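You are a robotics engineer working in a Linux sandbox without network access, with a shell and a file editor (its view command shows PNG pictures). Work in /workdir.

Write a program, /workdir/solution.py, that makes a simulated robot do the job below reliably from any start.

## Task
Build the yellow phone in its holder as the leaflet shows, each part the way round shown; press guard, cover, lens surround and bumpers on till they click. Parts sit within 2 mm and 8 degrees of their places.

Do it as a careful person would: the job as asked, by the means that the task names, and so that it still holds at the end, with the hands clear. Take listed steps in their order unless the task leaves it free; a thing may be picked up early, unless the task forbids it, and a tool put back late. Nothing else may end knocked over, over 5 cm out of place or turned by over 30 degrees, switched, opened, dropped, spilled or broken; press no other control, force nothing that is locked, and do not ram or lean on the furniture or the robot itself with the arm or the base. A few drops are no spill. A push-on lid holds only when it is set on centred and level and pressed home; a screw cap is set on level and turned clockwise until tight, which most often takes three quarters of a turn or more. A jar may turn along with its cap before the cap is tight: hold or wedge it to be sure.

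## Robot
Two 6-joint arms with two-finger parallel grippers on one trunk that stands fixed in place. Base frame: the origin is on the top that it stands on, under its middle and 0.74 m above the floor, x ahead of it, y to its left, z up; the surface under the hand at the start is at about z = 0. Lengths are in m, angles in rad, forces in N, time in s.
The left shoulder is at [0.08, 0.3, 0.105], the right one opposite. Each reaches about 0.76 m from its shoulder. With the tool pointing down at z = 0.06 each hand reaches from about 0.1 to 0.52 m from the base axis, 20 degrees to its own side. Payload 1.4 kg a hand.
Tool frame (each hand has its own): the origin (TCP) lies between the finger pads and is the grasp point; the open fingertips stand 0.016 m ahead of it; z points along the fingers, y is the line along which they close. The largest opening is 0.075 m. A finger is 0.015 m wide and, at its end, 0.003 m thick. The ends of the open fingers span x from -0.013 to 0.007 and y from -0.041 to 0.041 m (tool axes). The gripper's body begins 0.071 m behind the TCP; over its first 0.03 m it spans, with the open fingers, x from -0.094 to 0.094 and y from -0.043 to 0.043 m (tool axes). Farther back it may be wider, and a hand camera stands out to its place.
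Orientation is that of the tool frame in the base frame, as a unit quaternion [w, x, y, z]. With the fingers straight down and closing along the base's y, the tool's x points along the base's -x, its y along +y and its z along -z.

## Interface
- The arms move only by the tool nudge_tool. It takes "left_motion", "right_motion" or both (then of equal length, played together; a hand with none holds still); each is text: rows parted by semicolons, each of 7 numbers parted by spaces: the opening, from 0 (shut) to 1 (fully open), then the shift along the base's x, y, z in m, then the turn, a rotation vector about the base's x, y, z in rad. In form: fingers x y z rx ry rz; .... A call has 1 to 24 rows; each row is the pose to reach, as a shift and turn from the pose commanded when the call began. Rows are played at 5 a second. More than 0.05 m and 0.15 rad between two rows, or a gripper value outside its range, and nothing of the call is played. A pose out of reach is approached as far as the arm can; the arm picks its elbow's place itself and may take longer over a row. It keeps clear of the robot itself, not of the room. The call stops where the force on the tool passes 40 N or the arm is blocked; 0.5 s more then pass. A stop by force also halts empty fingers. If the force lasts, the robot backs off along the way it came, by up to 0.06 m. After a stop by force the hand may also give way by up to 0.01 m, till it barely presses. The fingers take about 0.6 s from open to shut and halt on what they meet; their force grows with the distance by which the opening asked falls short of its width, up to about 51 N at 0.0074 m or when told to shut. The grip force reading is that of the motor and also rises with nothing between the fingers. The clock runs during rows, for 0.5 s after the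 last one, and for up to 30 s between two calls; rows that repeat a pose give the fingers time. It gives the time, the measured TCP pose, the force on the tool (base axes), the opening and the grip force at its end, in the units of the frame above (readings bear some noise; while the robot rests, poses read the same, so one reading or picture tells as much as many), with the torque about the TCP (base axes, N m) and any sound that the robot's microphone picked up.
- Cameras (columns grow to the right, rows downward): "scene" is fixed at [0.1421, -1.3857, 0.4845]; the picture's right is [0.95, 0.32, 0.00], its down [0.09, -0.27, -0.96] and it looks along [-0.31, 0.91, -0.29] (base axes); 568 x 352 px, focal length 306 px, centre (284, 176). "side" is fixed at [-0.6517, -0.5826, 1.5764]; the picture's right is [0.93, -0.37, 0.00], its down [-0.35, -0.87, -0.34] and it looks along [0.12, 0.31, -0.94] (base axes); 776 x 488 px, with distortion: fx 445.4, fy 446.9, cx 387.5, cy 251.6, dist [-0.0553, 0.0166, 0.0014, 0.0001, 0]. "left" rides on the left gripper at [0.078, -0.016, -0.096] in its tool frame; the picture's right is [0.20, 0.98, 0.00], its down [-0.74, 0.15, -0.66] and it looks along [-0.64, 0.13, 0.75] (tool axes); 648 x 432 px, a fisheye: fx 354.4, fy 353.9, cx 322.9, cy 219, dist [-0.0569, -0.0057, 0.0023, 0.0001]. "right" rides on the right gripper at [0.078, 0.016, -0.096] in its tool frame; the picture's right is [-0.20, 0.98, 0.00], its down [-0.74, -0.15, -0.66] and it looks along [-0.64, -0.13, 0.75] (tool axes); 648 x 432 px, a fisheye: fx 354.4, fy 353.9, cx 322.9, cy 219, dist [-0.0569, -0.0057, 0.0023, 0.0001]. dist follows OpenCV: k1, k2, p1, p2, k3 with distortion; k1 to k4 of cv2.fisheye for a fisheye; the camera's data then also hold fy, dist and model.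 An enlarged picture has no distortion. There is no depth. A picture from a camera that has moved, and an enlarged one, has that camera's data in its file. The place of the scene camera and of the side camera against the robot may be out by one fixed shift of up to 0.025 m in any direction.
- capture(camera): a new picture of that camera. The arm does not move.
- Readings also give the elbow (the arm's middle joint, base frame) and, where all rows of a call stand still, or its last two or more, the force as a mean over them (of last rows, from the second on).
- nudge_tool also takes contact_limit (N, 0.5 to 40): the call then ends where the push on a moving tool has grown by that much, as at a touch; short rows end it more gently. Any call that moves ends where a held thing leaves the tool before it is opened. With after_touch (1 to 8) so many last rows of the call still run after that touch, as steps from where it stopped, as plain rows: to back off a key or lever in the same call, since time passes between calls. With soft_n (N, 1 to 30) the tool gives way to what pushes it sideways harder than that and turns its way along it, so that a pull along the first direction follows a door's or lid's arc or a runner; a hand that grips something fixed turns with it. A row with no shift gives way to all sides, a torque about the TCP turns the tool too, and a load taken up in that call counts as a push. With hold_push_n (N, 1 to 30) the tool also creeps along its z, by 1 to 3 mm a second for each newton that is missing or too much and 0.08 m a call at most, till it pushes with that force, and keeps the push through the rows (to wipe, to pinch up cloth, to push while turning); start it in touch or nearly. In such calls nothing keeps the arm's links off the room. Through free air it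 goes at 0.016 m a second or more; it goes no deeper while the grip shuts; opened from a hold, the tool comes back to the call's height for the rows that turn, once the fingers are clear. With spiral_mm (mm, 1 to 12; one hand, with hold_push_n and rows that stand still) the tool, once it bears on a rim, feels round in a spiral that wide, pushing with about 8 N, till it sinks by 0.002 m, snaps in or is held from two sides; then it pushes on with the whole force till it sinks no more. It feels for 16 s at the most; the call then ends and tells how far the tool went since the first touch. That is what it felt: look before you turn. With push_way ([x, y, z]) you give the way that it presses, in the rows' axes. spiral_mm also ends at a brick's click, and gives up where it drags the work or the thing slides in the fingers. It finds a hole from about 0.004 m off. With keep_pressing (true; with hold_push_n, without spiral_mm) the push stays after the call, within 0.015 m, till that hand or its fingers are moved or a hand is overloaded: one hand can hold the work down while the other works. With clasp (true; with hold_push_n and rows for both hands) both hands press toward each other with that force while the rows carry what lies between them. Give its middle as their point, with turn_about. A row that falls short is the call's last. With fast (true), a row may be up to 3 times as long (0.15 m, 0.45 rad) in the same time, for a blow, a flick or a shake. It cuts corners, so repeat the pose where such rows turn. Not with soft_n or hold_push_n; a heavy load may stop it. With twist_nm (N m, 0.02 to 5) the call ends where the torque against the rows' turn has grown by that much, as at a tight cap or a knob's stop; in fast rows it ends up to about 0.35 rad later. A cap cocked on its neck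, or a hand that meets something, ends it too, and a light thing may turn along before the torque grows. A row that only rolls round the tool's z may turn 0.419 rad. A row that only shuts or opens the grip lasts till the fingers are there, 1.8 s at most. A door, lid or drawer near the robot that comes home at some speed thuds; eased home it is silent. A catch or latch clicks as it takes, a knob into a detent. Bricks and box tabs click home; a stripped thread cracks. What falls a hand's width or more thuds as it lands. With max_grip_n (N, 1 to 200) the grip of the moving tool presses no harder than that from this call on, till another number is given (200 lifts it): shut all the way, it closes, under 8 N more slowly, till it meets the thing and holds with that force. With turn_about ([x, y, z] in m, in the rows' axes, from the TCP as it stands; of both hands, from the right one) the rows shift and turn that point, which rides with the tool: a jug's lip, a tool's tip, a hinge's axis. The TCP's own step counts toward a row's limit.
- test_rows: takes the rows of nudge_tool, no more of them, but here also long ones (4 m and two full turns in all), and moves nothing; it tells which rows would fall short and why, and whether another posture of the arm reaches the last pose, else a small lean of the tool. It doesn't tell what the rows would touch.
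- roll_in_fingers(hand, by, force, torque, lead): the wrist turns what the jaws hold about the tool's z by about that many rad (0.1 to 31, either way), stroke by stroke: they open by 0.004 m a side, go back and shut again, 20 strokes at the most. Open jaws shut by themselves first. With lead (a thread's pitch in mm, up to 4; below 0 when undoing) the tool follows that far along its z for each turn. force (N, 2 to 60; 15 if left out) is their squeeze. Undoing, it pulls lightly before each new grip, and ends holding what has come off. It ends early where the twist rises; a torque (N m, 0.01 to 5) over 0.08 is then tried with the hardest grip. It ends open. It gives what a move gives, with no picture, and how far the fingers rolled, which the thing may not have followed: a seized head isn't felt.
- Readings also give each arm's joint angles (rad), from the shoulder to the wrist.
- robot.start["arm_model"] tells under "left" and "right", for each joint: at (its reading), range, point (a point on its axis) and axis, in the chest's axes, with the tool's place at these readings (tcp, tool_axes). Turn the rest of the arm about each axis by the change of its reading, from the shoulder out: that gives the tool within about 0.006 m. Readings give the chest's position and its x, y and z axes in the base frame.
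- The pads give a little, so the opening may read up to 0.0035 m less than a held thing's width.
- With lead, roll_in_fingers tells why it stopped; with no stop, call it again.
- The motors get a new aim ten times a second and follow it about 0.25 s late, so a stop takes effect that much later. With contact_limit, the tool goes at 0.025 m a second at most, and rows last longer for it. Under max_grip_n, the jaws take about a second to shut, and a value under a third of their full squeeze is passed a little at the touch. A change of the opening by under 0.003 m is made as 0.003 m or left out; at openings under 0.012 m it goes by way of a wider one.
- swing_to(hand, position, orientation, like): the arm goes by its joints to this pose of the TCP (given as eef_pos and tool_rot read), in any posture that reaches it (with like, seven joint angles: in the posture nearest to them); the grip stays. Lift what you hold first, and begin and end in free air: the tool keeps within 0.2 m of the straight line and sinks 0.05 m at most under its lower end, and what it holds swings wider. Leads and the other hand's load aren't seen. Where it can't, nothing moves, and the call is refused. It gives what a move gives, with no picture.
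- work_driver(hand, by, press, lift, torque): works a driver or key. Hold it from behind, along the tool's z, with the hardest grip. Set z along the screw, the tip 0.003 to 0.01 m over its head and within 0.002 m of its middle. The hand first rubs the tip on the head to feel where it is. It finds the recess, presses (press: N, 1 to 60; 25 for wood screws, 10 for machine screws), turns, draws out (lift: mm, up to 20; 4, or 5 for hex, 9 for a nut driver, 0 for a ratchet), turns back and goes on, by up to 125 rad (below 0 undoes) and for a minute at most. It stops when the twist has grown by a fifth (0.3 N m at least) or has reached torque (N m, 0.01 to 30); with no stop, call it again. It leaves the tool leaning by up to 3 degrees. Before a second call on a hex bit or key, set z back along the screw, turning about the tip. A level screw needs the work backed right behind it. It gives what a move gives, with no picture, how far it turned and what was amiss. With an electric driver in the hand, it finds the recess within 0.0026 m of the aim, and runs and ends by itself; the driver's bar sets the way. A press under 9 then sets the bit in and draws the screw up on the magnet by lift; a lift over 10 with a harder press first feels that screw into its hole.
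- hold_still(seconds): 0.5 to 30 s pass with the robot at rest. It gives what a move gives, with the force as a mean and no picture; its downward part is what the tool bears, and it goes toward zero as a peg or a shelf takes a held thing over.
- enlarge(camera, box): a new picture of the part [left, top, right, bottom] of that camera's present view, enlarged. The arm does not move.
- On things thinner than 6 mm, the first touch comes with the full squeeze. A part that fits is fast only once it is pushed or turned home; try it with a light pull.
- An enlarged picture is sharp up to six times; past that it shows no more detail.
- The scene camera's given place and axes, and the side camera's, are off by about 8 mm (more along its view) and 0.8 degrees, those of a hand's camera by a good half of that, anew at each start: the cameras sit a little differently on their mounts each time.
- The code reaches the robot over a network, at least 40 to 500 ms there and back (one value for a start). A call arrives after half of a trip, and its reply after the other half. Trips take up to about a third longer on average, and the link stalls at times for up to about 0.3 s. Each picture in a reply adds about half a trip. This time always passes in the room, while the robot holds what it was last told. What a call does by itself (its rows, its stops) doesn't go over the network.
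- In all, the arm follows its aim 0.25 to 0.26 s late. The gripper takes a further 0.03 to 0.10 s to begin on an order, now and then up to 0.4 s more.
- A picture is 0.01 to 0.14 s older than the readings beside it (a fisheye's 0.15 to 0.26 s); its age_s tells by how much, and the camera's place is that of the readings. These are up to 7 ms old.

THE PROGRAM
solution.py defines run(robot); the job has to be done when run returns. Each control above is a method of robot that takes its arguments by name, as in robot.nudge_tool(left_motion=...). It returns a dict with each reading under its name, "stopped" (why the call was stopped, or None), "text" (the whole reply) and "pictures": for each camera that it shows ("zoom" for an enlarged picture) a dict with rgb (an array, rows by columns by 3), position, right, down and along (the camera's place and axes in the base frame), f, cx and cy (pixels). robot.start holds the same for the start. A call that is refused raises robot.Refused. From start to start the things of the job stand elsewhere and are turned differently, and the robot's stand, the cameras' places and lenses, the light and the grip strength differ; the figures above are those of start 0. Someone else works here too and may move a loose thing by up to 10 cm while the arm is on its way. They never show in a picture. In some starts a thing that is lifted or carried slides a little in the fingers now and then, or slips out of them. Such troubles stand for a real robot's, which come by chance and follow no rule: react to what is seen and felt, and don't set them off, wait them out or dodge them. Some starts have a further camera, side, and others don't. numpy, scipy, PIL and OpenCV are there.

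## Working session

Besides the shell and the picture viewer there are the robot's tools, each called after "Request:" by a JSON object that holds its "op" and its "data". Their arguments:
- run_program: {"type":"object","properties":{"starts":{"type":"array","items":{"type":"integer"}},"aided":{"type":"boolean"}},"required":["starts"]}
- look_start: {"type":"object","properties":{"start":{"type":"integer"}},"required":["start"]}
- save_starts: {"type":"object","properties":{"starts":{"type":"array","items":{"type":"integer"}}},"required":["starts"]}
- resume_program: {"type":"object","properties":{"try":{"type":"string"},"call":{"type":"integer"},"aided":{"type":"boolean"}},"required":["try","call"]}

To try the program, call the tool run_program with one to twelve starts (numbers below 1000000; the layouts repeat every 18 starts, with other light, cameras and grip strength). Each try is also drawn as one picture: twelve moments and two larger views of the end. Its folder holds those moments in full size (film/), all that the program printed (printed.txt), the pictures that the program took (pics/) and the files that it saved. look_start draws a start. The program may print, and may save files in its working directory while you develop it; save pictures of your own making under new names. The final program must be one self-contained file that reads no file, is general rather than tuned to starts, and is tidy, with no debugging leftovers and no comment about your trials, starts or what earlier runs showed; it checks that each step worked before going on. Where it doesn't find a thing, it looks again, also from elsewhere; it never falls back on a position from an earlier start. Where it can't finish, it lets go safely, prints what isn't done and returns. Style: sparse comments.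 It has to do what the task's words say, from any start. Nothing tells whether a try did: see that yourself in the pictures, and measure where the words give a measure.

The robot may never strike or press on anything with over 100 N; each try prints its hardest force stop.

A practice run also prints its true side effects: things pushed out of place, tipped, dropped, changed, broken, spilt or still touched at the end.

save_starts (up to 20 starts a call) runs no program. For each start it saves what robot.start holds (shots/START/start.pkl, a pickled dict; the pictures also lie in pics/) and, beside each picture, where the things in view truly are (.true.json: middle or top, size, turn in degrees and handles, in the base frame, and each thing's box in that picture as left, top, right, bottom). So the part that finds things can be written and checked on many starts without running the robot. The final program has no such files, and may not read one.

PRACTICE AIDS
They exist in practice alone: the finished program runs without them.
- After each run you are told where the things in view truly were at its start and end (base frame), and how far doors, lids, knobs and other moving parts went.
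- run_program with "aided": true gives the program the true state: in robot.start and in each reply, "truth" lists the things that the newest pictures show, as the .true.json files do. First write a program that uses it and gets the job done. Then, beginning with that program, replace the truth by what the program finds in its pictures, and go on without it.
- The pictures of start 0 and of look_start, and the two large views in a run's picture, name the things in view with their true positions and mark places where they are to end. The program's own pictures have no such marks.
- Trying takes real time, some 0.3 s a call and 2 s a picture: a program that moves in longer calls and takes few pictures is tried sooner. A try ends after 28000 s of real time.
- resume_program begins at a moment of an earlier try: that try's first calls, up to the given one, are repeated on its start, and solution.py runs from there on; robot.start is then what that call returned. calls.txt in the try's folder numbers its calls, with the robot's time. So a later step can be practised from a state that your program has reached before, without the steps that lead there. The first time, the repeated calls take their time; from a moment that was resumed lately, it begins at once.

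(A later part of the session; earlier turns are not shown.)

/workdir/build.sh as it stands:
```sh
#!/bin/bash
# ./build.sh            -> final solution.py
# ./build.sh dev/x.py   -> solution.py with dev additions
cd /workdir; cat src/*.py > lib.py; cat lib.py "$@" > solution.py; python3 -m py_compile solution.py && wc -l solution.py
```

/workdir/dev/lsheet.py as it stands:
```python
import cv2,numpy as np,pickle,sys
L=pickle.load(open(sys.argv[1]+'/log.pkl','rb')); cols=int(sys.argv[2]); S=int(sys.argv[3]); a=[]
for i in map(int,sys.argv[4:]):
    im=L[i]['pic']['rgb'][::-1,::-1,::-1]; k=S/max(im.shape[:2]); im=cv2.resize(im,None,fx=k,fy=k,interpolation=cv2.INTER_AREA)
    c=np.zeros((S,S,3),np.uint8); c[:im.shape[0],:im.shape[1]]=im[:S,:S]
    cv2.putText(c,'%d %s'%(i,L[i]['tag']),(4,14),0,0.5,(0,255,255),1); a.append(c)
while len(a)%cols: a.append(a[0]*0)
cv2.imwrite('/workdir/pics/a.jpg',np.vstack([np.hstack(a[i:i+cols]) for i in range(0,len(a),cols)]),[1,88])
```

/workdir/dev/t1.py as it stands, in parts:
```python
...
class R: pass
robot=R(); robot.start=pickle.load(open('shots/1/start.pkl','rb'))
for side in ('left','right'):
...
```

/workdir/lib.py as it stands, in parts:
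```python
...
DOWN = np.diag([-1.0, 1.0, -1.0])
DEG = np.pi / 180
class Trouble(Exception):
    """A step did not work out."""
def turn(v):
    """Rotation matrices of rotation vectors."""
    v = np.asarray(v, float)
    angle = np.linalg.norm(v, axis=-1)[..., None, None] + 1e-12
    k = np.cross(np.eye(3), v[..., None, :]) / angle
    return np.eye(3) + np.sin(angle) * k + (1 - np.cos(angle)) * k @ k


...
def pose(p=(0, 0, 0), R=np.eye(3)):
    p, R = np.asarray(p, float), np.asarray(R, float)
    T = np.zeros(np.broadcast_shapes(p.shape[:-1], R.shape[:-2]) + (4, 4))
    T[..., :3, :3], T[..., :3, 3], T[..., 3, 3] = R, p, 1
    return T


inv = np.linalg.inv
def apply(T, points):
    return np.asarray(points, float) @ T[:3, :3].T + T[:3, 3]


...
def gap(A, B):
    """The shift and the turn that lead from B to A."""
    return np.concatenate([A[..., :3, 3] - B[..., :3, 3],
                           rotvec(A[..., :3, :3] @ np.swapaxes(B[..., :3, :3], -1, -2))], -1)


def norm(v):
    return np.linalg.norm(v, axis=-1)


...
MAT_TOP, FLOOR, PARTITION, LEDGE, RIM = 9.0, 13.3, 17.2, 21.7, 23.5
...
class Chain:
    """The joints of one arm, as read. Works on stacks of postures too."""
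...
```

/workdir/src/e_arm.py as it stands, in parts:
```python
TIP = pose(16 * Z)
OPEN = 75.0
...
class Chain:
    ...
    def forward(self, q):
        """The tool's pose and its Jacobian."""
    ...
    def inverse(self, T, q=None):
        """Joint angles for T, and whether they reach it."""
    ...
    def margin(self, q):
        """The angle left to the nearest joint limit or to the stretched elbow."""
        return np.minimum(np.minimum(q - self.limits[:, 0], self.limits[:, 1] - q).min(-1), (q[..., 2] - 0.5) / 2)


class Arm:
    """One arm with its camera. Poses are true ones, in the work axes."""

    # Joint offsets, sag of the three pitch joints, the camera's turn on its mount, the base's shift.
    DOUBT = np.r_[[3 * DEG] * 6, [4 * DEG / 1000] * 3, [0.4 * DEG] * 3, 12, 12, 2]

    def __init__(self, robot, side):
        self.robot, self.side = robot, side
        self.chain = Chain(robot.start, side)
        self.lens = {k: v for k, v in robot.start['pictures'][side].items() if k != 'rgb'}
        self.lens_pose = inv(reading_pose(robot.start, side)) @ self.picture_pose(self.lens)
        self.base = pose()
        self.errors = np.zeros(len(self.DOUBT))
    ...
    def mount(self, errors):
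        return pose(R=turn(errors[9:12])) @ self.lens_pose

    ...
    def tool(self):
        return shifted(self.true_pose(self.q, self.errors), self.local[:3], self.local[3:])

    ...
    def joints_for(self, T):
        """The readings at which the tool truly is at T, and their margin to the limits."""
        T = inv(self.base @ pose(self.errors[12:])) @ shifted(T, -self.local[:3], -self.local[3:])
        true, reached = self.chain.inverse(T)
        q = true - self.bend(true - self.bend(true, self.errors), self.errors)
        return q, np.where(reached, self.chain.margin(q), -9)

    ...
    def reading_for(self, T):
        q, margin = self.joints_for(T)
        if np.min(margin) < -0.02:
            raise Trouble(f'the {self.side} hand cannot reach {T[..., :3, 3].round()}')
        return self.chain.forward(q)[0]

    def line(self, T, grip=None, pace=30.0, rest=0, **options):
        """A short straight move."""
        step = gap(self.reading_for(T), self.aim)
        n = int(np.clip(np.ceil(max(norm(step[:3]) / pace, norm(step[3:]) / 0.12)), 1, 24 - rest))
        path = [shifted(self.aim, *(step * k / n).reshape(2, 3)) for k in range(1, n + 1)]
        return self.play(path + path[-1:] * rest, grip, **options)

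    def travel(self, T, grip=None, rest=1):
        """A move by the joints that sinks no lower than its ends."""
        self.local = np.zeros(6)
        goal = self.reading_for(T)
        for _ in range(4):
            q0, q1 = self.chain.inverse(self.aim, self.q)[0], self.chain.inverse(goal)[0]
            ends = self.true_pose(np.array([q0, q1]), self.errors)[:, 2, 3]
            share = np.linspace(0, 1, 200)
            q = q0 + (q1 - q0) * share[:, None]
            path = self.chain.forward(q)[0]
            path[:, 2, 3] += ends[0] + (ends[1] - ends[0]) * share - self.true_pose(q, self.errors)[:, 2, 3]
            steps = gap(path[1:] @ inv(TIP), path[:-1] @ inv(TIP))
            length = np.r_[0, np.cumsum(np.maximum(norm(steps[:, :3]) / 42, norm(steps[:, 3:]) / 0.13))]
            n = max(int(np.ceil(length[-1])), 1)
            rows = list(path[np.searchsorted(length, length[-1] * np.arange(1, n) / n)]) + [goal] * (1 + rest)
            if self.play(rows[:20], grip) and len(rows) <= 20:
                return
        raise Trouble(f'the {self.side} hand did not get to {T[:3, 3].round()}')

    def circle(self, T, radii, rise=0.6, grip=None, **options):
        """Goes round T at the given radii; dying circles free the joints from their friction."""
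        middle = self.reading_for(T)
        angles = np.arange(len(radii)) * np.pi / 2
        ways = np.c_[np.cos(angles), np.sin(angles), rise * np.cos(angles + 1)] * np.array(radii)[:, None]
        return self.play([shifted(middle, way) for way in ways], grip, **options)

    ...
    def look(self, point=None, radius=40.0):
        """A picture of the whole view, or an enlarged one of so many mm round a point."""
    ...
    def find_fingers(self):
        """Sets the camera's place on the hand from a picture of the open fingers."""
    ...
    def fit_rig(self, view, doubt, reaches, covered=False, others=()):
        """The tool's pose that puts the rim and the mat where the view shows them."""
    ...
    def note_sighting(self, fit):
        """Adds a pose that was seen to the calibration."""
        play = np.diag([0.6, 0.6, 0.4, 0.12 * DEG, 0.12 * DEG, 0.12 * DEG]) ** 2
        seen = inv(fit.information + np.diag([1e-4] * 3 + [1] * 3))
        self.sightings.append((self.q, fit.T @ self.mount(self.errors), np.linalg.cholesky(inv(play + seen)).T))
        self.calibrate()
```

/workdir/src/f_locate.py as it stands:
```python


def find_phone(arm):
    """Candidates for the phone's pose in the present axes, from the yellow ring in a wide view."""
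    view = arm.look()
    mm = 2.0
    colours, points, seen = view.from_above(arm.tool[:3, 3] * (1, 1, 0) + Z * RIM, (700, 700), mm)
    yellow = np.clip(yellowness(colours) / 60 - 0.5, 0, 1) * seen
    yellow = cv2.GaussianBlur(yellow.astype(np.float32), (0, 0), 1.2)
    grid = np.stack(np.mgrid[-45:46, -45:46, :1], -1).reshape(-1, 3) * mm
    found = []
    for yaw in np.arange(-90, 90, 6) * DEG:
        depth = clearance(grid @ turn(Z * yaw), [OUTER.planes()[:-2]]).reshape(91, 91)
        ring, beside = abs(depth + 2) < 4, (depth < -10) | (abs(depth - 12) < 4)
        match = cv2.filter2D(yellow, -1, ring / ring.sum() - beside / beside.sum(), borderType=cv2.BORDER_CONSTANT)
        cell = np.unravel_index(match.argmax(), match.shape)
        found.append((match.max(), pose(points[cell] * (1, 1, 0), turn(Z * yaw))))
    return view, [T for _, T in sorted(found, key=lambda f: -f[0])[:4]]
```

```bash
cd /workdir && cat >> src/f_locate.py <<'E'


def facing(arm, point, height, roll=0.0, leans=(0, 0.2, 0.4, 0.6, 0.8)):
    """A tool pose that points at the point from that far, leaning no more than the reach needs."""
    way = point - apply(arm.base, arm.chain.points[0])
    bearing = turn(Z * np.arctan2(way[1], way[0]))
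    R = bearing @ turn(-Y * np.array(leans)[:, None]) @ turn(Z * roll) @ DOWN
    poses = pose(point - R[:, :, 2] * height, R)
    good = np.flatnonzero(arm.joints_for(poses)[1] > 0.08)
    return poses[good[0]] if len(good) else None


def park(arm):
    out = 1 if arm.side == 'left' else -1
    arm.travel(arm.base @ pose((240, 420 * out, 140), turn(Z * 0.6 * out) @ DOWN), rest=0)


def settle_in(arm):
    """Finds the phone, and learns where the arm, its camera and its fingers truly are."""
    out = 1 if arm.side == 'left' else -1
    for spot, yaw in (((270, 110), -0.65), ((300, 250), -0.2), ((200, 20), -1.0), ((380, 150), -0.4)):
        arm.travel(arm.base @ pose((spot[0], spot[1] * out, 130), turn(Z * yaw * out) @ DOWN), OPEN)
        view, candidates = find_phone(arm)
        base, fits = arm.base, []
        for T in candidates:
            arm.base = inv(T) @ base
            view.T = arm.camera
            fits.append((arm.fit_rig(view, [15] * 3 + [4 * DEG] * 3, (12, 8, 5, 3, 1.5, 1, 0.7)), arm.base))
        fit, arm.base = max(fits, key=lambda f: f[0].count)
        if fit.support > 0.7 and fit.count > 150:
            break
        arm.base = base
    else:
        raise Trouble('the phone was not found')
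    fingers_found = arm.find_fingers()
    fit.T = fit.T @ view.mount @ inv(arm.mount(arm.errors)) if False else fit.T
    for y, height, roll, leans in ((0, 120, 0, None), (40, 50, 1.2, None), (-20, 60, -1.2, None),
                                   (30, 45, 0, (0.45,)), (50, 40, 0, None)):
        T = facing(arm, np.array([0, y * out, RIM]), height, roll, leans or (0, 0.2, 0.4, 0.6))
        if T is None:
            continue
        arm.travel(T)
        fingers_found = fingers_found or arm.find_fingers()
        fit = arm.fit_rig(arm.look(), [8] * 3 + [2 * DEG] * 3, (12, 8, 5, 3, 1.5, 1, 0.7))
        if fingers_found and fit.support > 0.7:
            arm.note_sighting(fit)
    if len(arm.sightings) < 3:
        raise Trouble(f'the {arm.side} hand could not be calibrated')
E
python3 - <<'E'
s=open('/workdir/src/f_locate.py').read()
a=s.index("def settle_in")
s=s[:a]+'''def settle_in(arm):
    """Finds the phone, and learns where the arm, its camera and its fingers truly are."""
    out = 1 if arm.side == 'left' else -1
    reaches = (12, 8, 5, 3, 1.5, 1, 0.7)
    fingers_found = False
    for x, y, yaw in ((270, 110, -0.65), (300, 250, -0.2), (200, 20, -1.0), (380, 150, -0.4)) * 2:
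        arm.travel(pose((x, y * out, 130), turn(Z * yaw * out) @ DOWN), OPEN)
        fingers_found = fingers_found or arm.find_fingers()
        view, candidates = find_phone(arm)
        fits = []
        for T in candidates:
            arm.base = inv(T)
            view.T = arm.camera
            fits.append((arm.fit_rig(view, [15] * 3 + [4 * DEG] * 3, reaches), arm.base))
        fit, arm.base = max(fits, key=lambda f: f[0].count)
        if fingers_found and fit.support > 0.7 and fit.count > 150:
            break
        arm.base = pose()
    else:
        raise Trouble(f'the {arm.side} hand did not find the phone')
    arm.note_sighting(fit)
    for y, height, roll, lean in ((30, 50, 0, 0.45), (40, 50, 1.2, 0), (40, 45, 0, 0), (20, 55, -1.2, 0)):
        T = facing(arm, np.array([0, y * out, RIM]), height, roll, lean + np.array([0, 0.2, 0.4]))
        if T is not None:
            arm.travel(T)
            fit = arm.fit_rig(arm.look(), [6] * 3 + [1.5 * DEG] * 3, reaches)
            if fit.support > 0.7:
                arm.note_sighting(fit)
'''
open('/workdir/src/f_locate.py','w').write(s)
E
cat > dev/common.py <<'E'


import pickle, time
np.set_printoptions(precision=2, suppress=True, linewidth=220)
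LOG = []
def log(tag, arm, view, **kw):
    LOG.append(dict(tag=tag, side=arm.side, view=(dict(rgb=view.rgb, f=view.f[0], fy=view.f[1], cx=view.centre[0] + .5, cy=view.centre[1] + .5, dist=view.dist), view.T),
                    pic=dict(rgb=view.rgb), tool=arm.tool, opening=arm.opening, **kw))
def dump():
    pickle.dump(LOG, open('log.pkl', 'wb'))
E
cat > dev/e7.py <<'E'
def run(robot):
    arms = {s: Arm(robot, s) for s in ('left', 'right')}
    for a in arms.values(): park(a)
    F = np.array([270, 40, 0.])
    parts = dict(left=[('blue',272,146,13,14),('ear',230,200,12,14),('selfie',282,287,12,14),('large',400,332,4,14),('guard',350,245,18,36),('logic',350,175,18,36),('bumper',161,100,12,14),('cover',380,85,19,45)],
      right=[('motor',179,-6,12,14),('speaker',280,-92,13,18),('port',265,-130,18,18),('surround',365,-175,18,24),('batt',405,-108,13,48),('cover',380,-5,19,45),('frame',270,-10,19,55)])
    try:
      for s, a in arms.items():
        t = time.time(); l0 = a.lens_pose
        settle_in(a)
        print(s, 'settled', len(a.sightings), time.time() - t, a.errors[:6] / DEG, a.errors[6:9] / DEG * 1000, a.errors[9:12] / DEG, a.errors[12:], a.base[:3, 3], (l0 @ inv(a.lens_pose))[:3, 3])
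        for name, x, y, z, r in parts[s]:
            P = np.array([x, y, z]) - F
            for roll, h, lean in ((0, 30, 0), (1.3, 30, 0), (-1.3, 30, 0), (0, 30, 0.55)):
                T = facing(a, P, h, roll, lean + np.array([0, 0.2]))
                if T is None: continue
                a.travel(T)
                log(name, a, a.look(P, r + 6), P=P)
        park(a)
    finally:
        dump()
E
./build.sh dev/common.py dev/e7.py
```

```text
738 solution.py
```

Request:
{"op": "run_program", "data": {"starts": [1]}}

```text
start 1: the program crashed; ended at 48 s after 33 calls; force stops 0; side effects: none; picture: runs/010_start1/film.png
truly, at the start (base frame, m): large camera module middle [0.4, 0.332, 0.004], turned -129.0 degrees; blue camera module middle [0.272, 0.146, 0.013], turned -177.0 degrees; selfie camera module middle [0.282, 0.287, 0.012], turned -56.0 degrees; black loudspeaker middle [0.28, -0.092, 0.013], turned 127.0 degrees; green port board middle [0.265, -0.13, 0.018], turned -90.0 degrees; green logic board middle [0.35, 0.175, 0.018], turned -90.0 degrees; orange-banded battery middle [0.405, -0.108, 0.013], turned 104.0 degrees; white board guard middle [0.35, 0.245, 0.018], turned -90.0 degrees; ribbed back cover middle [0.38, 0.04, 0.019], turned -90.0 degrees; silver lens surround middle [0.365, -0.175, 0.018], turned -90.0 degrees; yellow polishing cloth middle [0.358, -0.389, 0.016], its own corners [[0.353, -0.392, 0.001], [0.312, -0.481, 0.002], [0.373, -0.497, 0.009], [0.438, -0.272, 0.003]], 36% lying open; purple screen cloth middle [0.367, 0.508, 0.014], its own corners [[0.26, 0.552, 0.009], [0.276, 0.529, 0.001], [0.446, 0.484, 0.001], [0.441, 0.59, 0.001]], 36% lying open; blue work board middle [0.28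, 0.04, 0.009], turned -90.0 degrees; yellow phone frame middle [0.27, 0.04, 0.016], turned -90.0 degrees; phone building leaflet middle [0.555, 0.034, 0.133], turned -90.0 degrees
truly, at the end (base frame, m): large camera module middle [0.4, 0.332, 0.004], turned -129.0 degrees; blue camera module middle [0.272, 0.146, 0.013], turned -177.0 degrees; red earpiece middle [0.23, 0.2, 0.012], turned 110.0 degrees; vibration motor middle [0.179, -0.006, 0.012], turned 45.0 degrees; black loudspeaker middle [0.28, -0.092, 0.013], turned 127.0 degrees; green port board middle [0.265, -0.13, 0.018], turned -90.0 degrees; green logic board middle [0.35, 0.175, 0.018], turned -90.0 degrees; orange-banded battery middle [0.405, -0.108, 0.013], turned 104.0 degrees; white board guard middle [0.35, 0.245, 0.018], turned -90.0 degrees; ribbed back cover middle [0.38, 0.04, 0.019], turned -90.0 degrees; silver lens surround middle [0.365, -0.175, 0.018], turned -90.0 degrees; orange corner bumper middle [0.161, 0.1, 0.012], turned -118.0 degrees; orange corner bumper middle [0.121, -0.247, 0.003], turned 46.0 degrees; orange corner bumper middle [0.106, -0.174, 0.003], turned -102.0 degrees; orange corner bumper middle [0.148, -0.171, 0.012], turned -109.0 degrees; yellow polishing cloth middle [0.358, -0.389, 0.016], its own corners [[0.353, -0.392, 0.001], [0.312, -0.481, 0.002], [0.373, -0.497, 0.009], [0.438, -0.272, 0.003]], 36% lying open
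left settled 5 12.106000661849976 [-0.33 -2.38  1.05 -2.24  1.6  -1.71] [-5.15  0.71 -2.33] [0.22 0.1  0.15] [-12.89   1.52   0.27] [-267.36  -47.98    0.  ] [ 2.96 -1.67  0.71]
Traceback (most recent call last):
  File "solution.py", line 734, in run
    a.travel(T)
    ~~~~~~~~^^^
  File "solution.py", line 575, in travel
    raise Trouble(f'the {self.side} hand did not get to {T[:3, 3].round()}')
<run_path>.Trouble: the left hand did not get to [-54. 168.  38.]
```

```bash
cd /workdir && tail -8 runs/010_start1/calls.txt | cut -c1-420
```

```text
26 37.7 s enlarge
27 42.4 s nudge_tool
28 43.3 s nudge_tool
29 43.4 s enlarge
30 45.4 s nudge_tool
31 46.2 s nudge_tool
32 47.0 s nudge_tool
33 47.8 s nudge_tool
```

```bash
cd /workdir && cat >> dev/common.py <<'E'
TRACE = open('trace.txt', 'w')
def trace(*a):
    print(*a, file=TRACE, flush=True)
_play = Arm.play
def _traced_play(self, path, grip=None, **options):
    whole = _play(self, path, grip, **options)
    off = gap(path[-1], self.read)
    trace(self.reply['clock'], self.side[0], len(path), 'rows', options or '', 'at', self.tool[:3, 3], 'off', off[:3], off[3:] / DEG, 'F', self.force, 'op %.1f' % self.opening,
          'gf', self.reply[self.side + '_grasp_force'], 'q', self.q, '' if whole else 'BROKEN', [l for l in self.reply['text'].split('\n') if not l.startswith(('left_', 'right_', 'chest', 'clock'))])
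    return whole
Arm.play = _traced_play
E
./build.sh dev/common.py dev/e7.py
```

```text
749 solution.py
```

Request:
{"op": "run_program", "data": {"starts": [1]}}

```text
start 1: the program crashed; ended at 48 s after 33 calls; force stops 0; side effects: none; picture: runs/011_start1/film.png
truly, at the start (base frame, m): large camera module middle [0.4, 0.332, 0.004], turned -129.0 degrees; blue camera module middle [0.272, 0.146, 0.013], turned -177.0 degrees; selfie camera module middle [0.282, 0.287, 0.012], turned -56.0 degrees; black loudspeaker middle [0.28, -0.092, 0.013], turned 127.0 degrees; green port board middle [0.265, -0.13, 0.018], turned -90.0 degrees; green logic board middle [0.35, 0.175, 0.018], turned -90.0 degrees; orange-banded battery middle [0.405, -0.108, 0.013], turned 104.0 degrees; white board guard middle [0.35, 0.245, 0.018], turned -90.0 degrees; ribbed back cover middle [0.38, 0.04, 0.019], turned -90.0 degrees; silver lens surround middle [0.365, -0.175, 0.018], turned -90.0 degrees; yellow polishing cloth middle [0.358, -0.389, 0.016], its own corners [[0.353, -0.392, 0.001], [0.312, -0.481, 0.002], [0.373, -0.497, 0.009], [0.438, -0.272, 0.003]], 36% lying open; purple screen cloth middle [0.367, 0.508, 0.014], its own corners [[0.26, 0.552, 0.009], [0.276, 0.529, 0.001], [0.446, 0.484, 0.001], [0.441, 0.59, 0.001]], 36% lying open; blue work board middle [0.28, 0.04, 0.009], turned -90.0 degrees; yellow phone frame middle [0.27, 0.04, 0.016], turned -90.0 degrees; phone building leaflet middle [0.555, 0.034, 0.133], turned -90.0 degrees
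truly, at the end (base frame, m): large camera module middle [0.4, 0.332, 0.004], turned -129.0 degrees; blue camera module middle [0.272, 0.146, 0.013], turned -177.0 degrees; red earpiece middle [0.23, 0.2, 0.012], turned 110.0 degrees; vibration motor middle [0.179, -0.006, 0.012], turned 45.0 degrees; black loudspeaker middle [0.28, -0.092, 0.013], turned 127.0 degrees; green port board middle [0.265, -0.13, 0.018], turned -90.0 degrees; green logic board middle [0.35, 0.175, 0.018], turned -90.0 degrees; orange-banded battery middle [0.405, -0.108, 0.013], turned 104.0 degrees; white board guard middle [0.35, 0.245, 0.018], turned -90.0 degrees; ribbed back cover middle [0.38, 0.04, 0.019], turned -90.0 degrees; silver lens surround middle [0.365, -0.175, 0.018], turned -90.0 degrees; orange corner bumper middle [0.161, 0.1, 0.012], turned -118.0 degrees; orange corner bumper middle [0.121, -0.247, 0.003], turned 46.0 degrees; orange corner bumper middle [0.106, -0.174, 0.003], turned -102.0 degrees; orange corner bumper middle [0.148, -0.171, 0.012], turned -109.0 degrees; yellow polishing cloth middle [0.358, -0.389, 0.016], its own corners [[0.353, -0.392, 0.001], [0.312, -0.481, 0.002], [0.373, -0.497, 0.009], [0.438, -0.272, 0.003]], 36% lying open
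left settled 5 13.152275323867798 [-6.18 -1.99  0.68 -2.18  1.65 -1.65] [-4.62  0.47 -3.19] [0.34 0.1  0.14] [-38.7  -21.97   0.32] [-270.94  -19.3     0.  ] [ 2.96 -1.67  0.71]
Traceback (most recent call last):
  File "solution.py", line 745, in run
    a.travel(T)
    ~~~~~~~~^^^
  File "solution.py", line 575, in travel
    raise Trouble(f'the {self.side} hand did not get to {T[:3, 3].round()}')
<run_path>.Trouble: the left hand did not get to [-52. 170.  38.]
```

```bash
cd /workdir && cut -c1-520 runs/011_start1/trace.txt | tail -14
```

```text
18.2 l 11 rows  at [ 0.14 20.69 77.  ] off [-0.12 -0.7   1.46] [-0.28 -0.1  -0.07] F [0.4 0.4 0.5] op 74.9 gf 0.0 q [ 0.95  0.26  1.66  1.26  1.55 -1.18]  ["left joints allow a turn about the tool's z of: [0.873, -3.491]"]
21.4 l 12 rows  at [  1.9  106.22  42.29] off [ 0.12 -0.23  0.7 ] [-0.11 -0.08  0.21] F [ 0.  -0.8  0.5] op 74.9 gf 0.0 q [ 0.61  0.2   1.88  1.11  1.54 -0.11]  ["left joints allow a turn about the tool's z of: [1.92, -2.269]"]
24.3 l 11 rows  at [  2.41 106.51  42.6 ] off [-0.39 -0.5   0.38] [-0.11 -0.14  0.32] F [-0.6  0.3  0.1] op 74.9 gf 0.1 q [0.45 0.12 1.97 1.1  1.54 1.03]  ["left joints allow a turn about the tool's z of: [3.316, -0.873]"]
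29.0 l 20 rows  at [  3.49 106.46  43.04] off [-1.49 -0.39 -0.02] [ 0.14  0.07 -0.26] F [ 1.  -1.5  1.3] op 74.9 gf 0.0 q [ 0.75  0.07  2.03  1.09  1.54 -1.27]  ["left joints allow a turn about the tool's z of: [0.698, -3.491]"]
30.0 l 2 rows  at [  3.29 106.23  42.93] off [-1.29 -0.19  0.08] [-0.02  0.06 -0.25] F [ 0.1 -0.8  0.6] op 74.9 gf 0.0 q [ 0.75  0.07  2.02  1.09  1.54 -1.26]  ["left joints allow a turn about the tool's z of: [0.698, -3.491]"]
33.1 l 12 rows  at [ -9.77 116.89  38.36] off [ 0.23 -0.31  0.22] [-0.2  -0.07  0.04] F [ 0.2 -0.6  0. ] op 74.9 gf 0.1 q [ 0.54 -0.39  2.48  0.56  1.44 -0.15]  ["left joints allow a turn about the tool's z of: [2.094, -2.443]"]
35.0 l 6 rows  at [-40.91 159.88  41.78] off [0.93 0.09 0.23] [0.12 0.07 0.34] F [-0.3  0.7 -0.1] op 74.9 gf 0.0 q [ 0.52 -0.04  2.15  1.09  1.54 -0.13]  ["left joints allow a turn about the tool's z of: [2.094, -2.269]"]
37.9 l 11 rows  at [-39.5  159.82  42.09] off [-0.5   0.19 -0.09] [ 0.07 -0.01  0.17] F [ 1.8 -1.8  0.5] op 74.9 gf 0.1 q [ 0.31 -0.11  2.21  1.09  1.54  0.96]  ["left joints allow a turn about the tool's z of: [3.316, -1.047]"]
42.6 l 20 rows  at [-39.82 159.49  41.92] off [-0.19  0.48  0.12] [-0.03  0.24  0.01] F [ 1.5 -0.8 -0.2] op 74.9 gf 0.1 q [ 0.7  -0.18  2.26  1.1   1.54 -1.25]  ["left joints allow a turn about the tool's z of: [0.698, -3.665]"]
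43.6 l 2 rows  at [-39.92 159.56  41.91] off [-0.08  0.42  0.12] [ 0.06  0.16 -0.11] F [ 0.4 -0.8 -0.1] op 74.9 gf 0.1 q [ 0.7  -0.18  2.26  1.1   1.54 -1.25]  ["left joints allow a turn about the tool's z of: [0.698, -3.665]"]
46.1 l 12 rows  at [-52.08 173.51  39.45] off [ 0.55 -4.89 -2.03] [-11.12  -1.95  20.32] F [-0.8  0.4  0.4] op 74.9 gf 0.0 q [ 0.47 -0.54  2.51  0.86  1.43 -0.54] BROKEN ["left hand out of reach, approached as far as the arm can: row 9 (row 9: the arm would meet the robot's body; short by 0.001 m and 0.14 rad)", "left joints allow a turn about the tool's z of: [1.396, 0.0]"]
46.9 l 5 rows  at [-52.08 173.51  39.45] off [ 0.55 -4.89 -2.03] [-11.12  -1.95  20.32] F [ 0.6 -0.3  0.8] op 74.9 gf 0.0 q [ 0.47 -0.54  2.51  0.86  1.43 -0.54] BROKEN ["left hand out of reach, approached as far as the arm can: row 1 (row 1: the arm would meet the robot's body; short by 0.002 m and 0.105 rad)", "left joints allow a turn about the tool's z of: [1.396, 0.0]"]
47.7 l 5 rows  at [-52.08 173.51  39.45] off [ 0.55 -4.89 -2.03] [-11.12  -1.95  20.32] F [ 0.4 -0.4  0.5] op 74.9 gf 0.1 q [ 0.47 -0.54  2.51  0.86  1.43 -0.54] BROKEN ["left hand out of reach, approached as far as the arm can: row 1 (row 1: the arm would meet the robot's body; short by 0.001 m and 0.105 rad)", "left joints allow a turn about the tool's z of: [1.396, 0.0]"]
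48.4 l 5 rows  at [-52.08 173.51  39.45] off [ 0.55 -4.89 -2.03] [-11.12  -1.95  20.32] F [ 0.1 -0.8  0.8] op 74.9 gf 0.1 q [ 0.47 -0.54  2.51  0.86  1.43 -0.54] BROKEN ["left hand out of reach, approached as far as the arm can: row 1 (row 1: the arm would meet the robot's body; short by 0.001 m and 0.105 rad)", "left joints allow a turn about the tool's z of: [1.396, 0.0]"]
```

```bash
cd /workdir && python3 - <<'E'
s=open('/workdir/src/e_arm.py').read()
s=s.replace("DOUBT = np.r_[[3 * DEG] * 6, [4 * DEG / 1000] * 3, [0.4 * DEG] * 3, 12, 12, 2]","DOUBT = np.r_[8 * DEG, [3 * DEG] * 5, [4 * DEG / 1000] * 3, [0.4 * DEG] * 3, 40, 40, 2]")
s=s.replace('''        """A move by the joints that sinks no lower than its ends."""
        self.local = np.zeros(6)
        goal = self.reading_for(T)
''','''        """A move by the joints that sinks no lower than its ends."""
        self.local = np.zeros(6)
        goal = T if as_read else self.reading_for(T)
''').replace("def travel(self, T, grip=None, rest=1):","def travel(self, T, grip=None, rest=1, as_read=False):")
open('/workdir/src/e_arm.py','w').write(s)
s=open('/workdir/src/f_locate.py').read()
s=s.replace("arm.travel(arm.base @ pose((240, 420 * out, 140), turn(Z * 0.6 * out) @ DOWN), rest=0)","arm.travel(pose((240, 420 * out, 140), turn(Z * 0.6 * out) @ DOWN), rest=0, as_read=True)")
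open('/workdir/src/f_locate.py','w').write(s)
s=open('/workdir/dev/e7.py').read()
s=s.replace("                a.travel(T)\n","                try: a.travel(T)\n                except Trouble as e: print(e); continue\n")
s=s.replace("    finally:","""      a = arms['left']; rng = np.random.default_rng(0); res = []
      for k in range(150):
        while True:
            b = rng.uniform(-2.2, 0.6); r = rng.uniform(100, 260)
            T = pose(np.array([60, 300, rng.uniform(5, 80)]) + r * turn(Z * b)[:, 0], turn(Z * b) @ turn(Z * rng.uniform(-2, 2)) @ turn(Y * rng.choice([0, 0, 0.5, -0.5])) @ DOWN)
            q, ok = a.chain.inverse(T)
            if ok and a.chain.margin(q) > 0.02: break
        qs = a.q + (q - a.q) * np.linspace(0, 1, 7)[1:, None]
        P = a.chain.forward(qs)[0]
        steps = gap(P @ inv(TIP), a.aim @ inv(TIP)) / [1000, 1000, 1000, 1, 1, 1]
        rows = ';'.join(' '.join(f'{v:.5f}' for v in (1, *s)) for s in steps)
        try: t = robot.test_rows(left_motion=rows)['text']
        except robot.Refused as e: t = 'REFUSED ' + str(e)
        res.append((qs, t))
      pickle.dump(res, open('reach.pkl', 'wb'))
    finally:""")
open('/workdir/dev/e7.py','w').write(s)
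E
./build.sh dev/common.py dev/e7.py
```

```text
765 solution.py
```

Request:
{"op": "run_program", "data": {"starts": [1]}}

```text
start 1: the program ran to its end; ended at 264 s after 317 calls; force stops 0; side effects: none; picture: runs/012_start1/film.png
truly, at the start (base frame, m): large camera module middle [0.4, 0.332, 0.004], turned -129.0 degrees; blue camera module middle [0.272, 0.146, 0.013], turned -177.0 degrees; selfie camera module middle [0.282, 0.287, 0.012], turned -56.0 degrees; black loudspeaker middle [0.28, -0.092, 0.013], turned 127.0 degrees; green port board middle [0.265, -0.13, 0.018], turned -90.0 degrees; green logic board middle [0.35, 0.175, 0.018], turned -90.0 degrees; orange-banded battery middle [0.405, -0.108, 0.013], turned 104.0 degrees; white board guard middle [0.35, 0.245, 0.018], turned -90.0 degrees; ribbed back cover middle [0.38, 0.04, 0.019], turned -90.0 degrees; silver lens surround middle [0.365, -0.175, 0.018], turned -90.0 degrees; yellow polishing cloth middle [0.358, -0.389, 0.016], its own corners [[0.353, -0.392, 0.001], [0.312, -0.481, 0.002], [0.373, -0.497, 0.009], [0.438, -0.272, 0.003]], 36% lying open; purple screen cloth middle [0.367, 0.508, 0.014], its own corners [[0.26, 0.552, 0.009], [0.276, 0.529, 0.001], [0.446, 0.484, 0.001], [0.441, 0.59, 0.001]], 36% lying open; blue work board middle [0.28, 0.04, 0.009], turned -90.0 degrees; yellow phone frame middle [0.27, 0.04, 0.016], turned -90.0 degrees; phone building leaflet middle [0.555, 0.034, 0.133], turned -90.0 degrees
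truly, at the end (base frame, m): large camera module middle [0.4, 0.332, 0.004], turned -129.0 degrees; blue camera module middle [0.272, 0.146, 0.013], turned -177.0 degrees; red earpiece middle [0.23, 0.2, 0.012], turned 110.0 degrees; vibration motor middle [0.179, -0.006, 0.012], turned 45.0 degrees; black loudspeaker middle [0.28, -0.092, 0.013], turned 127.0 degrees; green port board middle [0.265, -0.13, 0.018], turned -90.0 degrees; green logic board middle [0.35, 0.175, 0.018], turned -90.0 degrees; orange-banded battery middle [0.405, -0.108, 0.013], turned 104.0 degrees; white board guard middle [0.35, 0.245, 0.018], turned -90.0 degrees; ribbed back cover middle [0.38, 0.04, 0.019], turned -90.0 degrees; silver lens surround middle [0.365, -0.175, 0.018], turned -90.0 degrees; orange corner bumper middle [0.161, 0.1, 0.012], turned -118.0 degrees; orange corner bumper middle [0.121, -0.247, 0.003], turned 46.0 degrees; orange corner bumper middle [0.106, -0.174, 0.003], turned -102.0 degrees; orange corner bumper middle [0.148, -0.171, 0.012], turned -109.0 degrees; yellow polishing cloth middle [0.358, -0.389, 0.016], its own corners [[0.353, -0.392, 0.001], [0.312, -0.481, 0.002], [0.373, -0.497, 0.009], [0.438, -0.272, 0.003]], 36% lying open
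left settled 5 12.302074909210205 [-12.04  -1.93   0.83  -2.04   1.71  -1.52] [-5.2   2.24 -3.32] [0.3  0.07 0.1 ] [-61.59 -47.4    0.5 ] [-271.52    8.3     0.  ] [ 2.96 -1.66  0.72]
the left hand did not get to [-50. 172.  38.]
the left hand did not get to [ -3. 251.  38.]
the left hand did not get to [-112.   75.   38.]
right settled 5 12.994296550750732 [ 0.62 -2.5   2.39  3.37  2.42 -2.04] [-5.46  2.12 -3.75] [-0.19 -0.4  -0.13] [24.19 27.94  0.72] [-276.01  -62.27    0.  ] [1.59 1.25 3.32]
```

```bash
cd /workdir && cat > dev/t2.py <<'E'
import sys,pickle,re; sys.path.insert(0,'/workdir')
from lib import *
np.set_printoptions(precision=2,suppress=True,linewidth=200)
res=pickle.load(open('runs/012_start1/reach.pkl','rb'))
c=Chain(pickle.load(open('shots/1/start.pkl','rb')),'left'); print(c.points,c.limits)
print(res[0][1][:300])
rows=[]
for qs,t in res:
    bad=[int(v) for v in re.findall(r'row (\d+): the arm would meet',t)]
    T=c.forward(qs[-1])[0]; b=np.array([60,300])
    cam=apply(T,[80,-16,-112]); e1=apply(T,[94,0,-100]); e2=apply(T,[-94,0,-100])
    rows.append((norm(cam[:2]-b),cam[2],min(norm(e1[:2]-b),norm(e2[:2]-b)),norm(T[:2,3]-b),*qs[-1],len(bad),'short' in t, t[:150].replace('\n',' ') if 'short' in t else ''))
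rows.sort()
print(sum(r[-3]>0 for r in rows))
for r in rows:
    if r[-2] or r[0]<95: print(np.array(r[:10]),r[10],r[-1][:0])
print(set(re.sub(r'[\d.]+','#',t)[:200] for q,t in res))
E
python3 dev/t2.py; python3 - <<'E'
import pickle
L=pickle.load(open('/workdir/runs/012_start1/log.pkl','rb'))
print([(i,l['tag']) for i,l in enumerate(L)])
E
```

```text
[[ 60.1 300.   64.2]
 [ 80.1 299.9 105.1]
 [194.7 299.2 343. ]
 [446.9 297.7 346.1]
 [484.2 297.5 271. ]
 [443.6 297.6 236.9]] [[-2.58  3.02]
 [-1.54  2.06]
 [ 0.03  3.05]
 [-1.54  1.54]
 [ 0.03  3.11]
 [-2.06  2.06]]
every row is in reach
40
[  7.18  81.86  24.38 124.55   0.65  -1.04   2.73   0.97   1.43  -0.27] 1 
[ 14.98 119.34  15.73 139.31   1.22  -0.94   2.57   1.01   1.5   -0.13] 1 
[ 29.02 145.56  32.37 109.51  -0.14  -0.45   2.47   1.12   1.57  -0.2 ] 1 
[ 35.44 102.    33.82 160.27   1.27  -0.83   2.62   0.86   1.5   -0.14] 1 
[ 35.59  96.87  52.65 113.87  -0.17  -1.02   2.66   1.1    1.26  -0.63] 1 
[ 50.18 122.73  29.34 119.5    1.74  -0.37   2.52   0.99   1.57   0.1 ] 1 
[ 53.93  87.13  38.53 129.34   0.97  -0.98   2.7    0.97   1.79   0.42] 1 
[ 57.86 156.45  38.49 131.06   0.56  -0.36   2.37   1.12   1.57   0.07] 1 
[ 58.37 187.07  53.44 139.77   0.43  -0.34   2.24   1.24   1.57  -0.18] 0 
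[ 58.86 139.08  57.89 138.97   1.21  -0.31   2.41   1.04   1.57  -0.24] 1 
[ 59.39 117.37  75.2  115.16  -0.24  -0.41   2.57   0.99   1.57  -0.52] 1 
[ 59.4  181.74  38.65 128.1    0.11  -0.39   2.29   1.24   1.57   0.12] 0 
[ 61.64  85.72  77.83 147.05   0.85  -0.8    2.66   0.91   1.22  -0.73] 1 
[ 67.85 111.71  81.27 168.31   1.69  -0.72   2.54   0.91   1.27  -0.61] 1 
[ 86.28 119.65  72.25 197.06  -0.3   -0.64   2.49   0.8    1.68   0.2 ] 0 
[ 92.35  74.28 109.63 136.14  -0.63  -0.72   2.67   0.99   1.11  -1.14] 0 
[ 93.31 155.1   72.06 150.56  -0.32  -0.28   2.33   1.09   1.57   0.29] 0 
[ 94.13 184.16  84.2  175.62  -0.37  -0.19   2.15   1.19   1.57  -0.13] 0 
[ 94.17 119.02  84.69 100.99   1.92  -0.93   2.54   1.32   2.03   1.12] 1 
[107.37 173.21 100.03 129.25   2.42   0.16   2.16   1.3    1.69  -0.22] 1 
[108.55 149.54  98.49 102.2    1.5   -0.56   2.51   1.19   1.57   0.75] 1 
[124.93 144.38 130.27 101.59   0.3   -0.68   2.58   1.24   1.57  -1.26] 1 
[131.99 114.71 121.18 121.88   1.4   -0.72   2.51   1.27   2.06   1.38] 1 
[134.36 175.42 115.57 124.04   0.66  -0.01   2.33   1.24   1.3    0.53] 1 
[134.82 196.45 112.05 144.94   1.66   0.2    2.02   1.42   1.5    0.13] 1 
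[136.75 146.35 138.45 115.01   0.98  -0.62   2.55   1.21   1.57  -1.32] 1 
[137.74 123.58 135.81 216.14   2.09   0.02   2.2    0.92   1.57  -0.35] 1 
[144.97  93.57 157.76 233.6    1.86  -0.34   2.43   0.71   1.2   -0.79] 1 
[150.53 171.24 158.69 172.33   2.34   0.18   2.14   1.23   1.86  -0.57] 1 
[152.42 209.91 130.05 163.29   1.63   0.25   1.9    1.49   1.5    0.12] 1 
[152.7  156.4  160.83 215.44   1.94  -0.05   2.14   1.06   1.57  -0.64] 1 
[152.71  83.49 134.42 118.74   0.5   -0.62   2.6    1.21   2.07   1.66] 1 
[153.27 118.7  153.53 229.15   1.81   0.07   2.17   0.9    1.57  -0.42] 1 
[158.07 147.52 116.43 118.02   1.07  -0.67   2.56   1.25   1.57  -1.62] 1 
[160.47 197.45 173.66 180.     2.51   0.08   2.13   1.3    1.91  -0.71] 0 
[163.79 122.   167.48 234.61   2.11   0.08   2.15   0.91   1.57  -0.53] 1 
[166.08 119.12 186.54 167.63   1.61  -0.3    2.49   0.95   1.57  -1.25] 1 
[169.06 120.22 123.3  113.99   2.21  -0.57   2.43   1.44   2.05   1.9 ] 1 
[170.36  70.21 120.09 111.77   2.27  -0.52   2.61   1.23   2.04   1.94] 1 
[173.55 166.99 164.38 195.09   1.47   0.4    1.88   1.35   1.7   -0.23] 1 
[174.   131.89 184.18 164.73   2.32  -0.36   2.48   1.02   1.57  -1.37] 0 
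[179.97 167.34 162.64 255.49   1.63   0.13   1.91   1.11   1.57   0.11] 1 
[180.25 135.56 195.8  240.04   1.79  -0.27   2.21   0.98   1.12  -1.09] 1 
[186.11 169.22 205.82 194.39   1.99  -0.24   2.24   1.14   1.57  -1.24] 0 
[195.65  85.94 212.83 216.18   1.62  -0.22   2.36   0.94   1.07  -1.45] 1 
[197.91 155.35 184.61 177.28   1.45  -0.13   2.51   0.96   1.11   1.12] 1 
[205.08 158.54 198.84 227.46   1.49   0.51   1.75   1.35   1.74  -0.32] 1 
[225.82 184.32 207.42 213.84   1.63   0.2    2.05   1.24   1.2    0.78] 1 
[227.19  66.82 244.23 250.08   1.24  -0.05   2.3    0.83   1.07  -1.44] 0 
[239.91 180.1  228.85 221.27   1.6    0.03   2.25   1.07   1.11   1.12] 1 
[267.09 131.61 234.38 236.24   1.52  -0.03   2.02   1.33   1.1   -1.94] 0 
[285.33  67.23 248.7  252.02   0.73   0.11   2.14   1.08   1.1   -1.96] 0 
{"left hand would fall short: row #, # (row #: the arm would meet the robot's body; short by # m and # rad; no clear posture reaches the last pose from here; it does with the tool turned by [#, #, #] ra", "left hand would fall short: row # (row #: the arm would meet the robot's body; short by # m and # rad; another posture of the arm reaches the last pose)", 'left hand would fall short: row #, # (row #: joint # at its end (# is at the shoulder); short by # m and # rad; no clear posture reaches the last pose from here)', "left hand would fall short: row #, # (row #: the arm would meet the robot's body; short by # m and # rad; no clear posture reaches the last pose from here)", "left hand would fall short: row # (row #: the arm would meet the robot's body; short by # m and # rad; no clear posture reaches the last pose from here; it does with the tool turned by [-#, -#, #] rad", 'left hand would fall short: row # (row #: joint # at its end (# is at the shoulder); short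 by # m and # rad; another posture of the arm reaches the last pose)', "left hand would fall short: row # (row #: the arm would meet the robot's body; short by # m and # rad; no clear posture reaches the last pose from here; it does with the tool turned by [#, -#, -#] rad", "left hand would fall short: row # (row #: the arm would meet the robot's body; short by # m and # rad; no clear posture reaches the last pose from here; it does with the tool turned by [-#, #, #] rad ", 'left hand would fall short: row #, # (row #: joint # at its end (# is at the shoulder); short by # m and # rad; another posture of the arm reaches the last pose)', "left hand would fall short: row #, # (row #: the arm would meet the robot's body; short by # m and # rad; no clear posture reaches the last pose from here; it does with the tool turned by [-#, -#, #] ", "left hand would fall short: row #, #, # (row #: the arm would meet the robot's body; short by # m and # rad; no clear posture reaches the last pose from here)", "left hand would fall short: row #, # (row #: the arm would meet the robot's body; short by # m and # rad; no clear posture reaches the last pose from here; it does with the tool turned by [-#, #, #] r", "left hand would fall short: row #, # (row #: the arm would meet the robot's body; short by # m and # rad; another posture of the arm reaches the last pose)", 'every row is in reach', "left hand would fall short: row # (row #: the arm would meet the robot's body; short by # m and # rad; no clear posture reaches the last pose from here)", "left hand would fall short: row #, #, # (row #: the arm would meet the robot's body; short by # m and # rad; no clear posture reaches the last pose from here; it does with the tool turned by [-#, #, -", "left hand would fall short: row # (row #: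 the arm would meet the robot's body; short by # m and # rad; no clear posture reaches the last pose from here; it does with the tool turned by [#, -#, #] rad ", "left hand would fall short: row #, # (row #: the arm would meet the robot's body; short by # m and # rad; no clear posture reaches the last pose from here; it does with the tool turned by [#, #, -#] r", "left hand would fall short: row # (row #: the arm would meet the robot's body; short by # m and # rad; no clear posture reaches the last pose from here; it does with the tool turned by [#, #, -#] rad ", "left hand would fall short: row # (row #: the arm would meet the robot's body; short by # m and # rad; no clear posture reaches the last pose from here; it does with the tool turned by [#, #, #] rad a"}
[(0, 'blue'), (1, 'blue'), (2, 'blue'), (3, 'blue'), (4, 'ear'), (5, 'ear'), (6, 'ear'), (7, 'selfie'), (8, 'selfie'), (9, 'selfie'), (10, 'large'), (11, 'large'), (12, 'large'), (13, 'large'), (14, 'guard'), (15, 'guard'), (16, 'guard'), (17, 'guard'), (18, 'logic'), (19, 'logic'), (20, 'logic'), (21, 'logic'), (22, 'bumper'), (23, 'bumper'), (24, 'bumper'), (25, 'cover'), (26, 'cover'), (27, 'cover'), (28, 'cover'), (29, 'motor'), (30, 'motor'), (31, 'motor'), (32, 'motor'), (33, 'speaker'), (34, 'speaker'), (35, 'speaker'), (36, 'speaker'), (37, 'port'), (38, 'port'), (39, 'port'), (40, 'port'), (41, 'surround'), (42, 'surround'), (43, 'surround'), (44, 'surround'), (45, 'batt'), (46, 'batt'), (47, 'batt'), (48, 'batt'), (49, 'cover'), (50, 'cover'), (51, 'cover'), (52, 'cover'), (53, 'frame'), (54, 'frame'), (55, 'frame'), (56, 'frame')]
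```

```bash
cd /workdir && cat >> dev/t2.py <<'E'
print('----')
im=np.full((700,500,3),255,np.uint8)
for qs,t in res:
    bad='would meet' in t
    T=c.forward(qs[-1])[0]; cam=apply(T,[80,-16,-112])
    if norm(cam[:2]-[60,300])<75: continue
    px=lambda p:(int(p[0]+150),int(600-p[1]))
    col=(0,0,255) if bad else (0,160,0)
    cv2.circle(im,px(T[:3,3]),4,col,-1); cv2.line(im,px(T[:3,3]),px(cam),col,1); cv2.putText(im,'%d'%T[2,3],px(T[:3,3]),0,0.35,col)
cv2.circle(im,(210,300),8,(0,0,0),-1)
cv2.imwrite('pics/b.png',im)
E
python3 dev/t2.py >/dev/null; python3 dev/lsheet.py runs/012_start1 7 270 $(seq 29 56)
```

```text
(no output)
```

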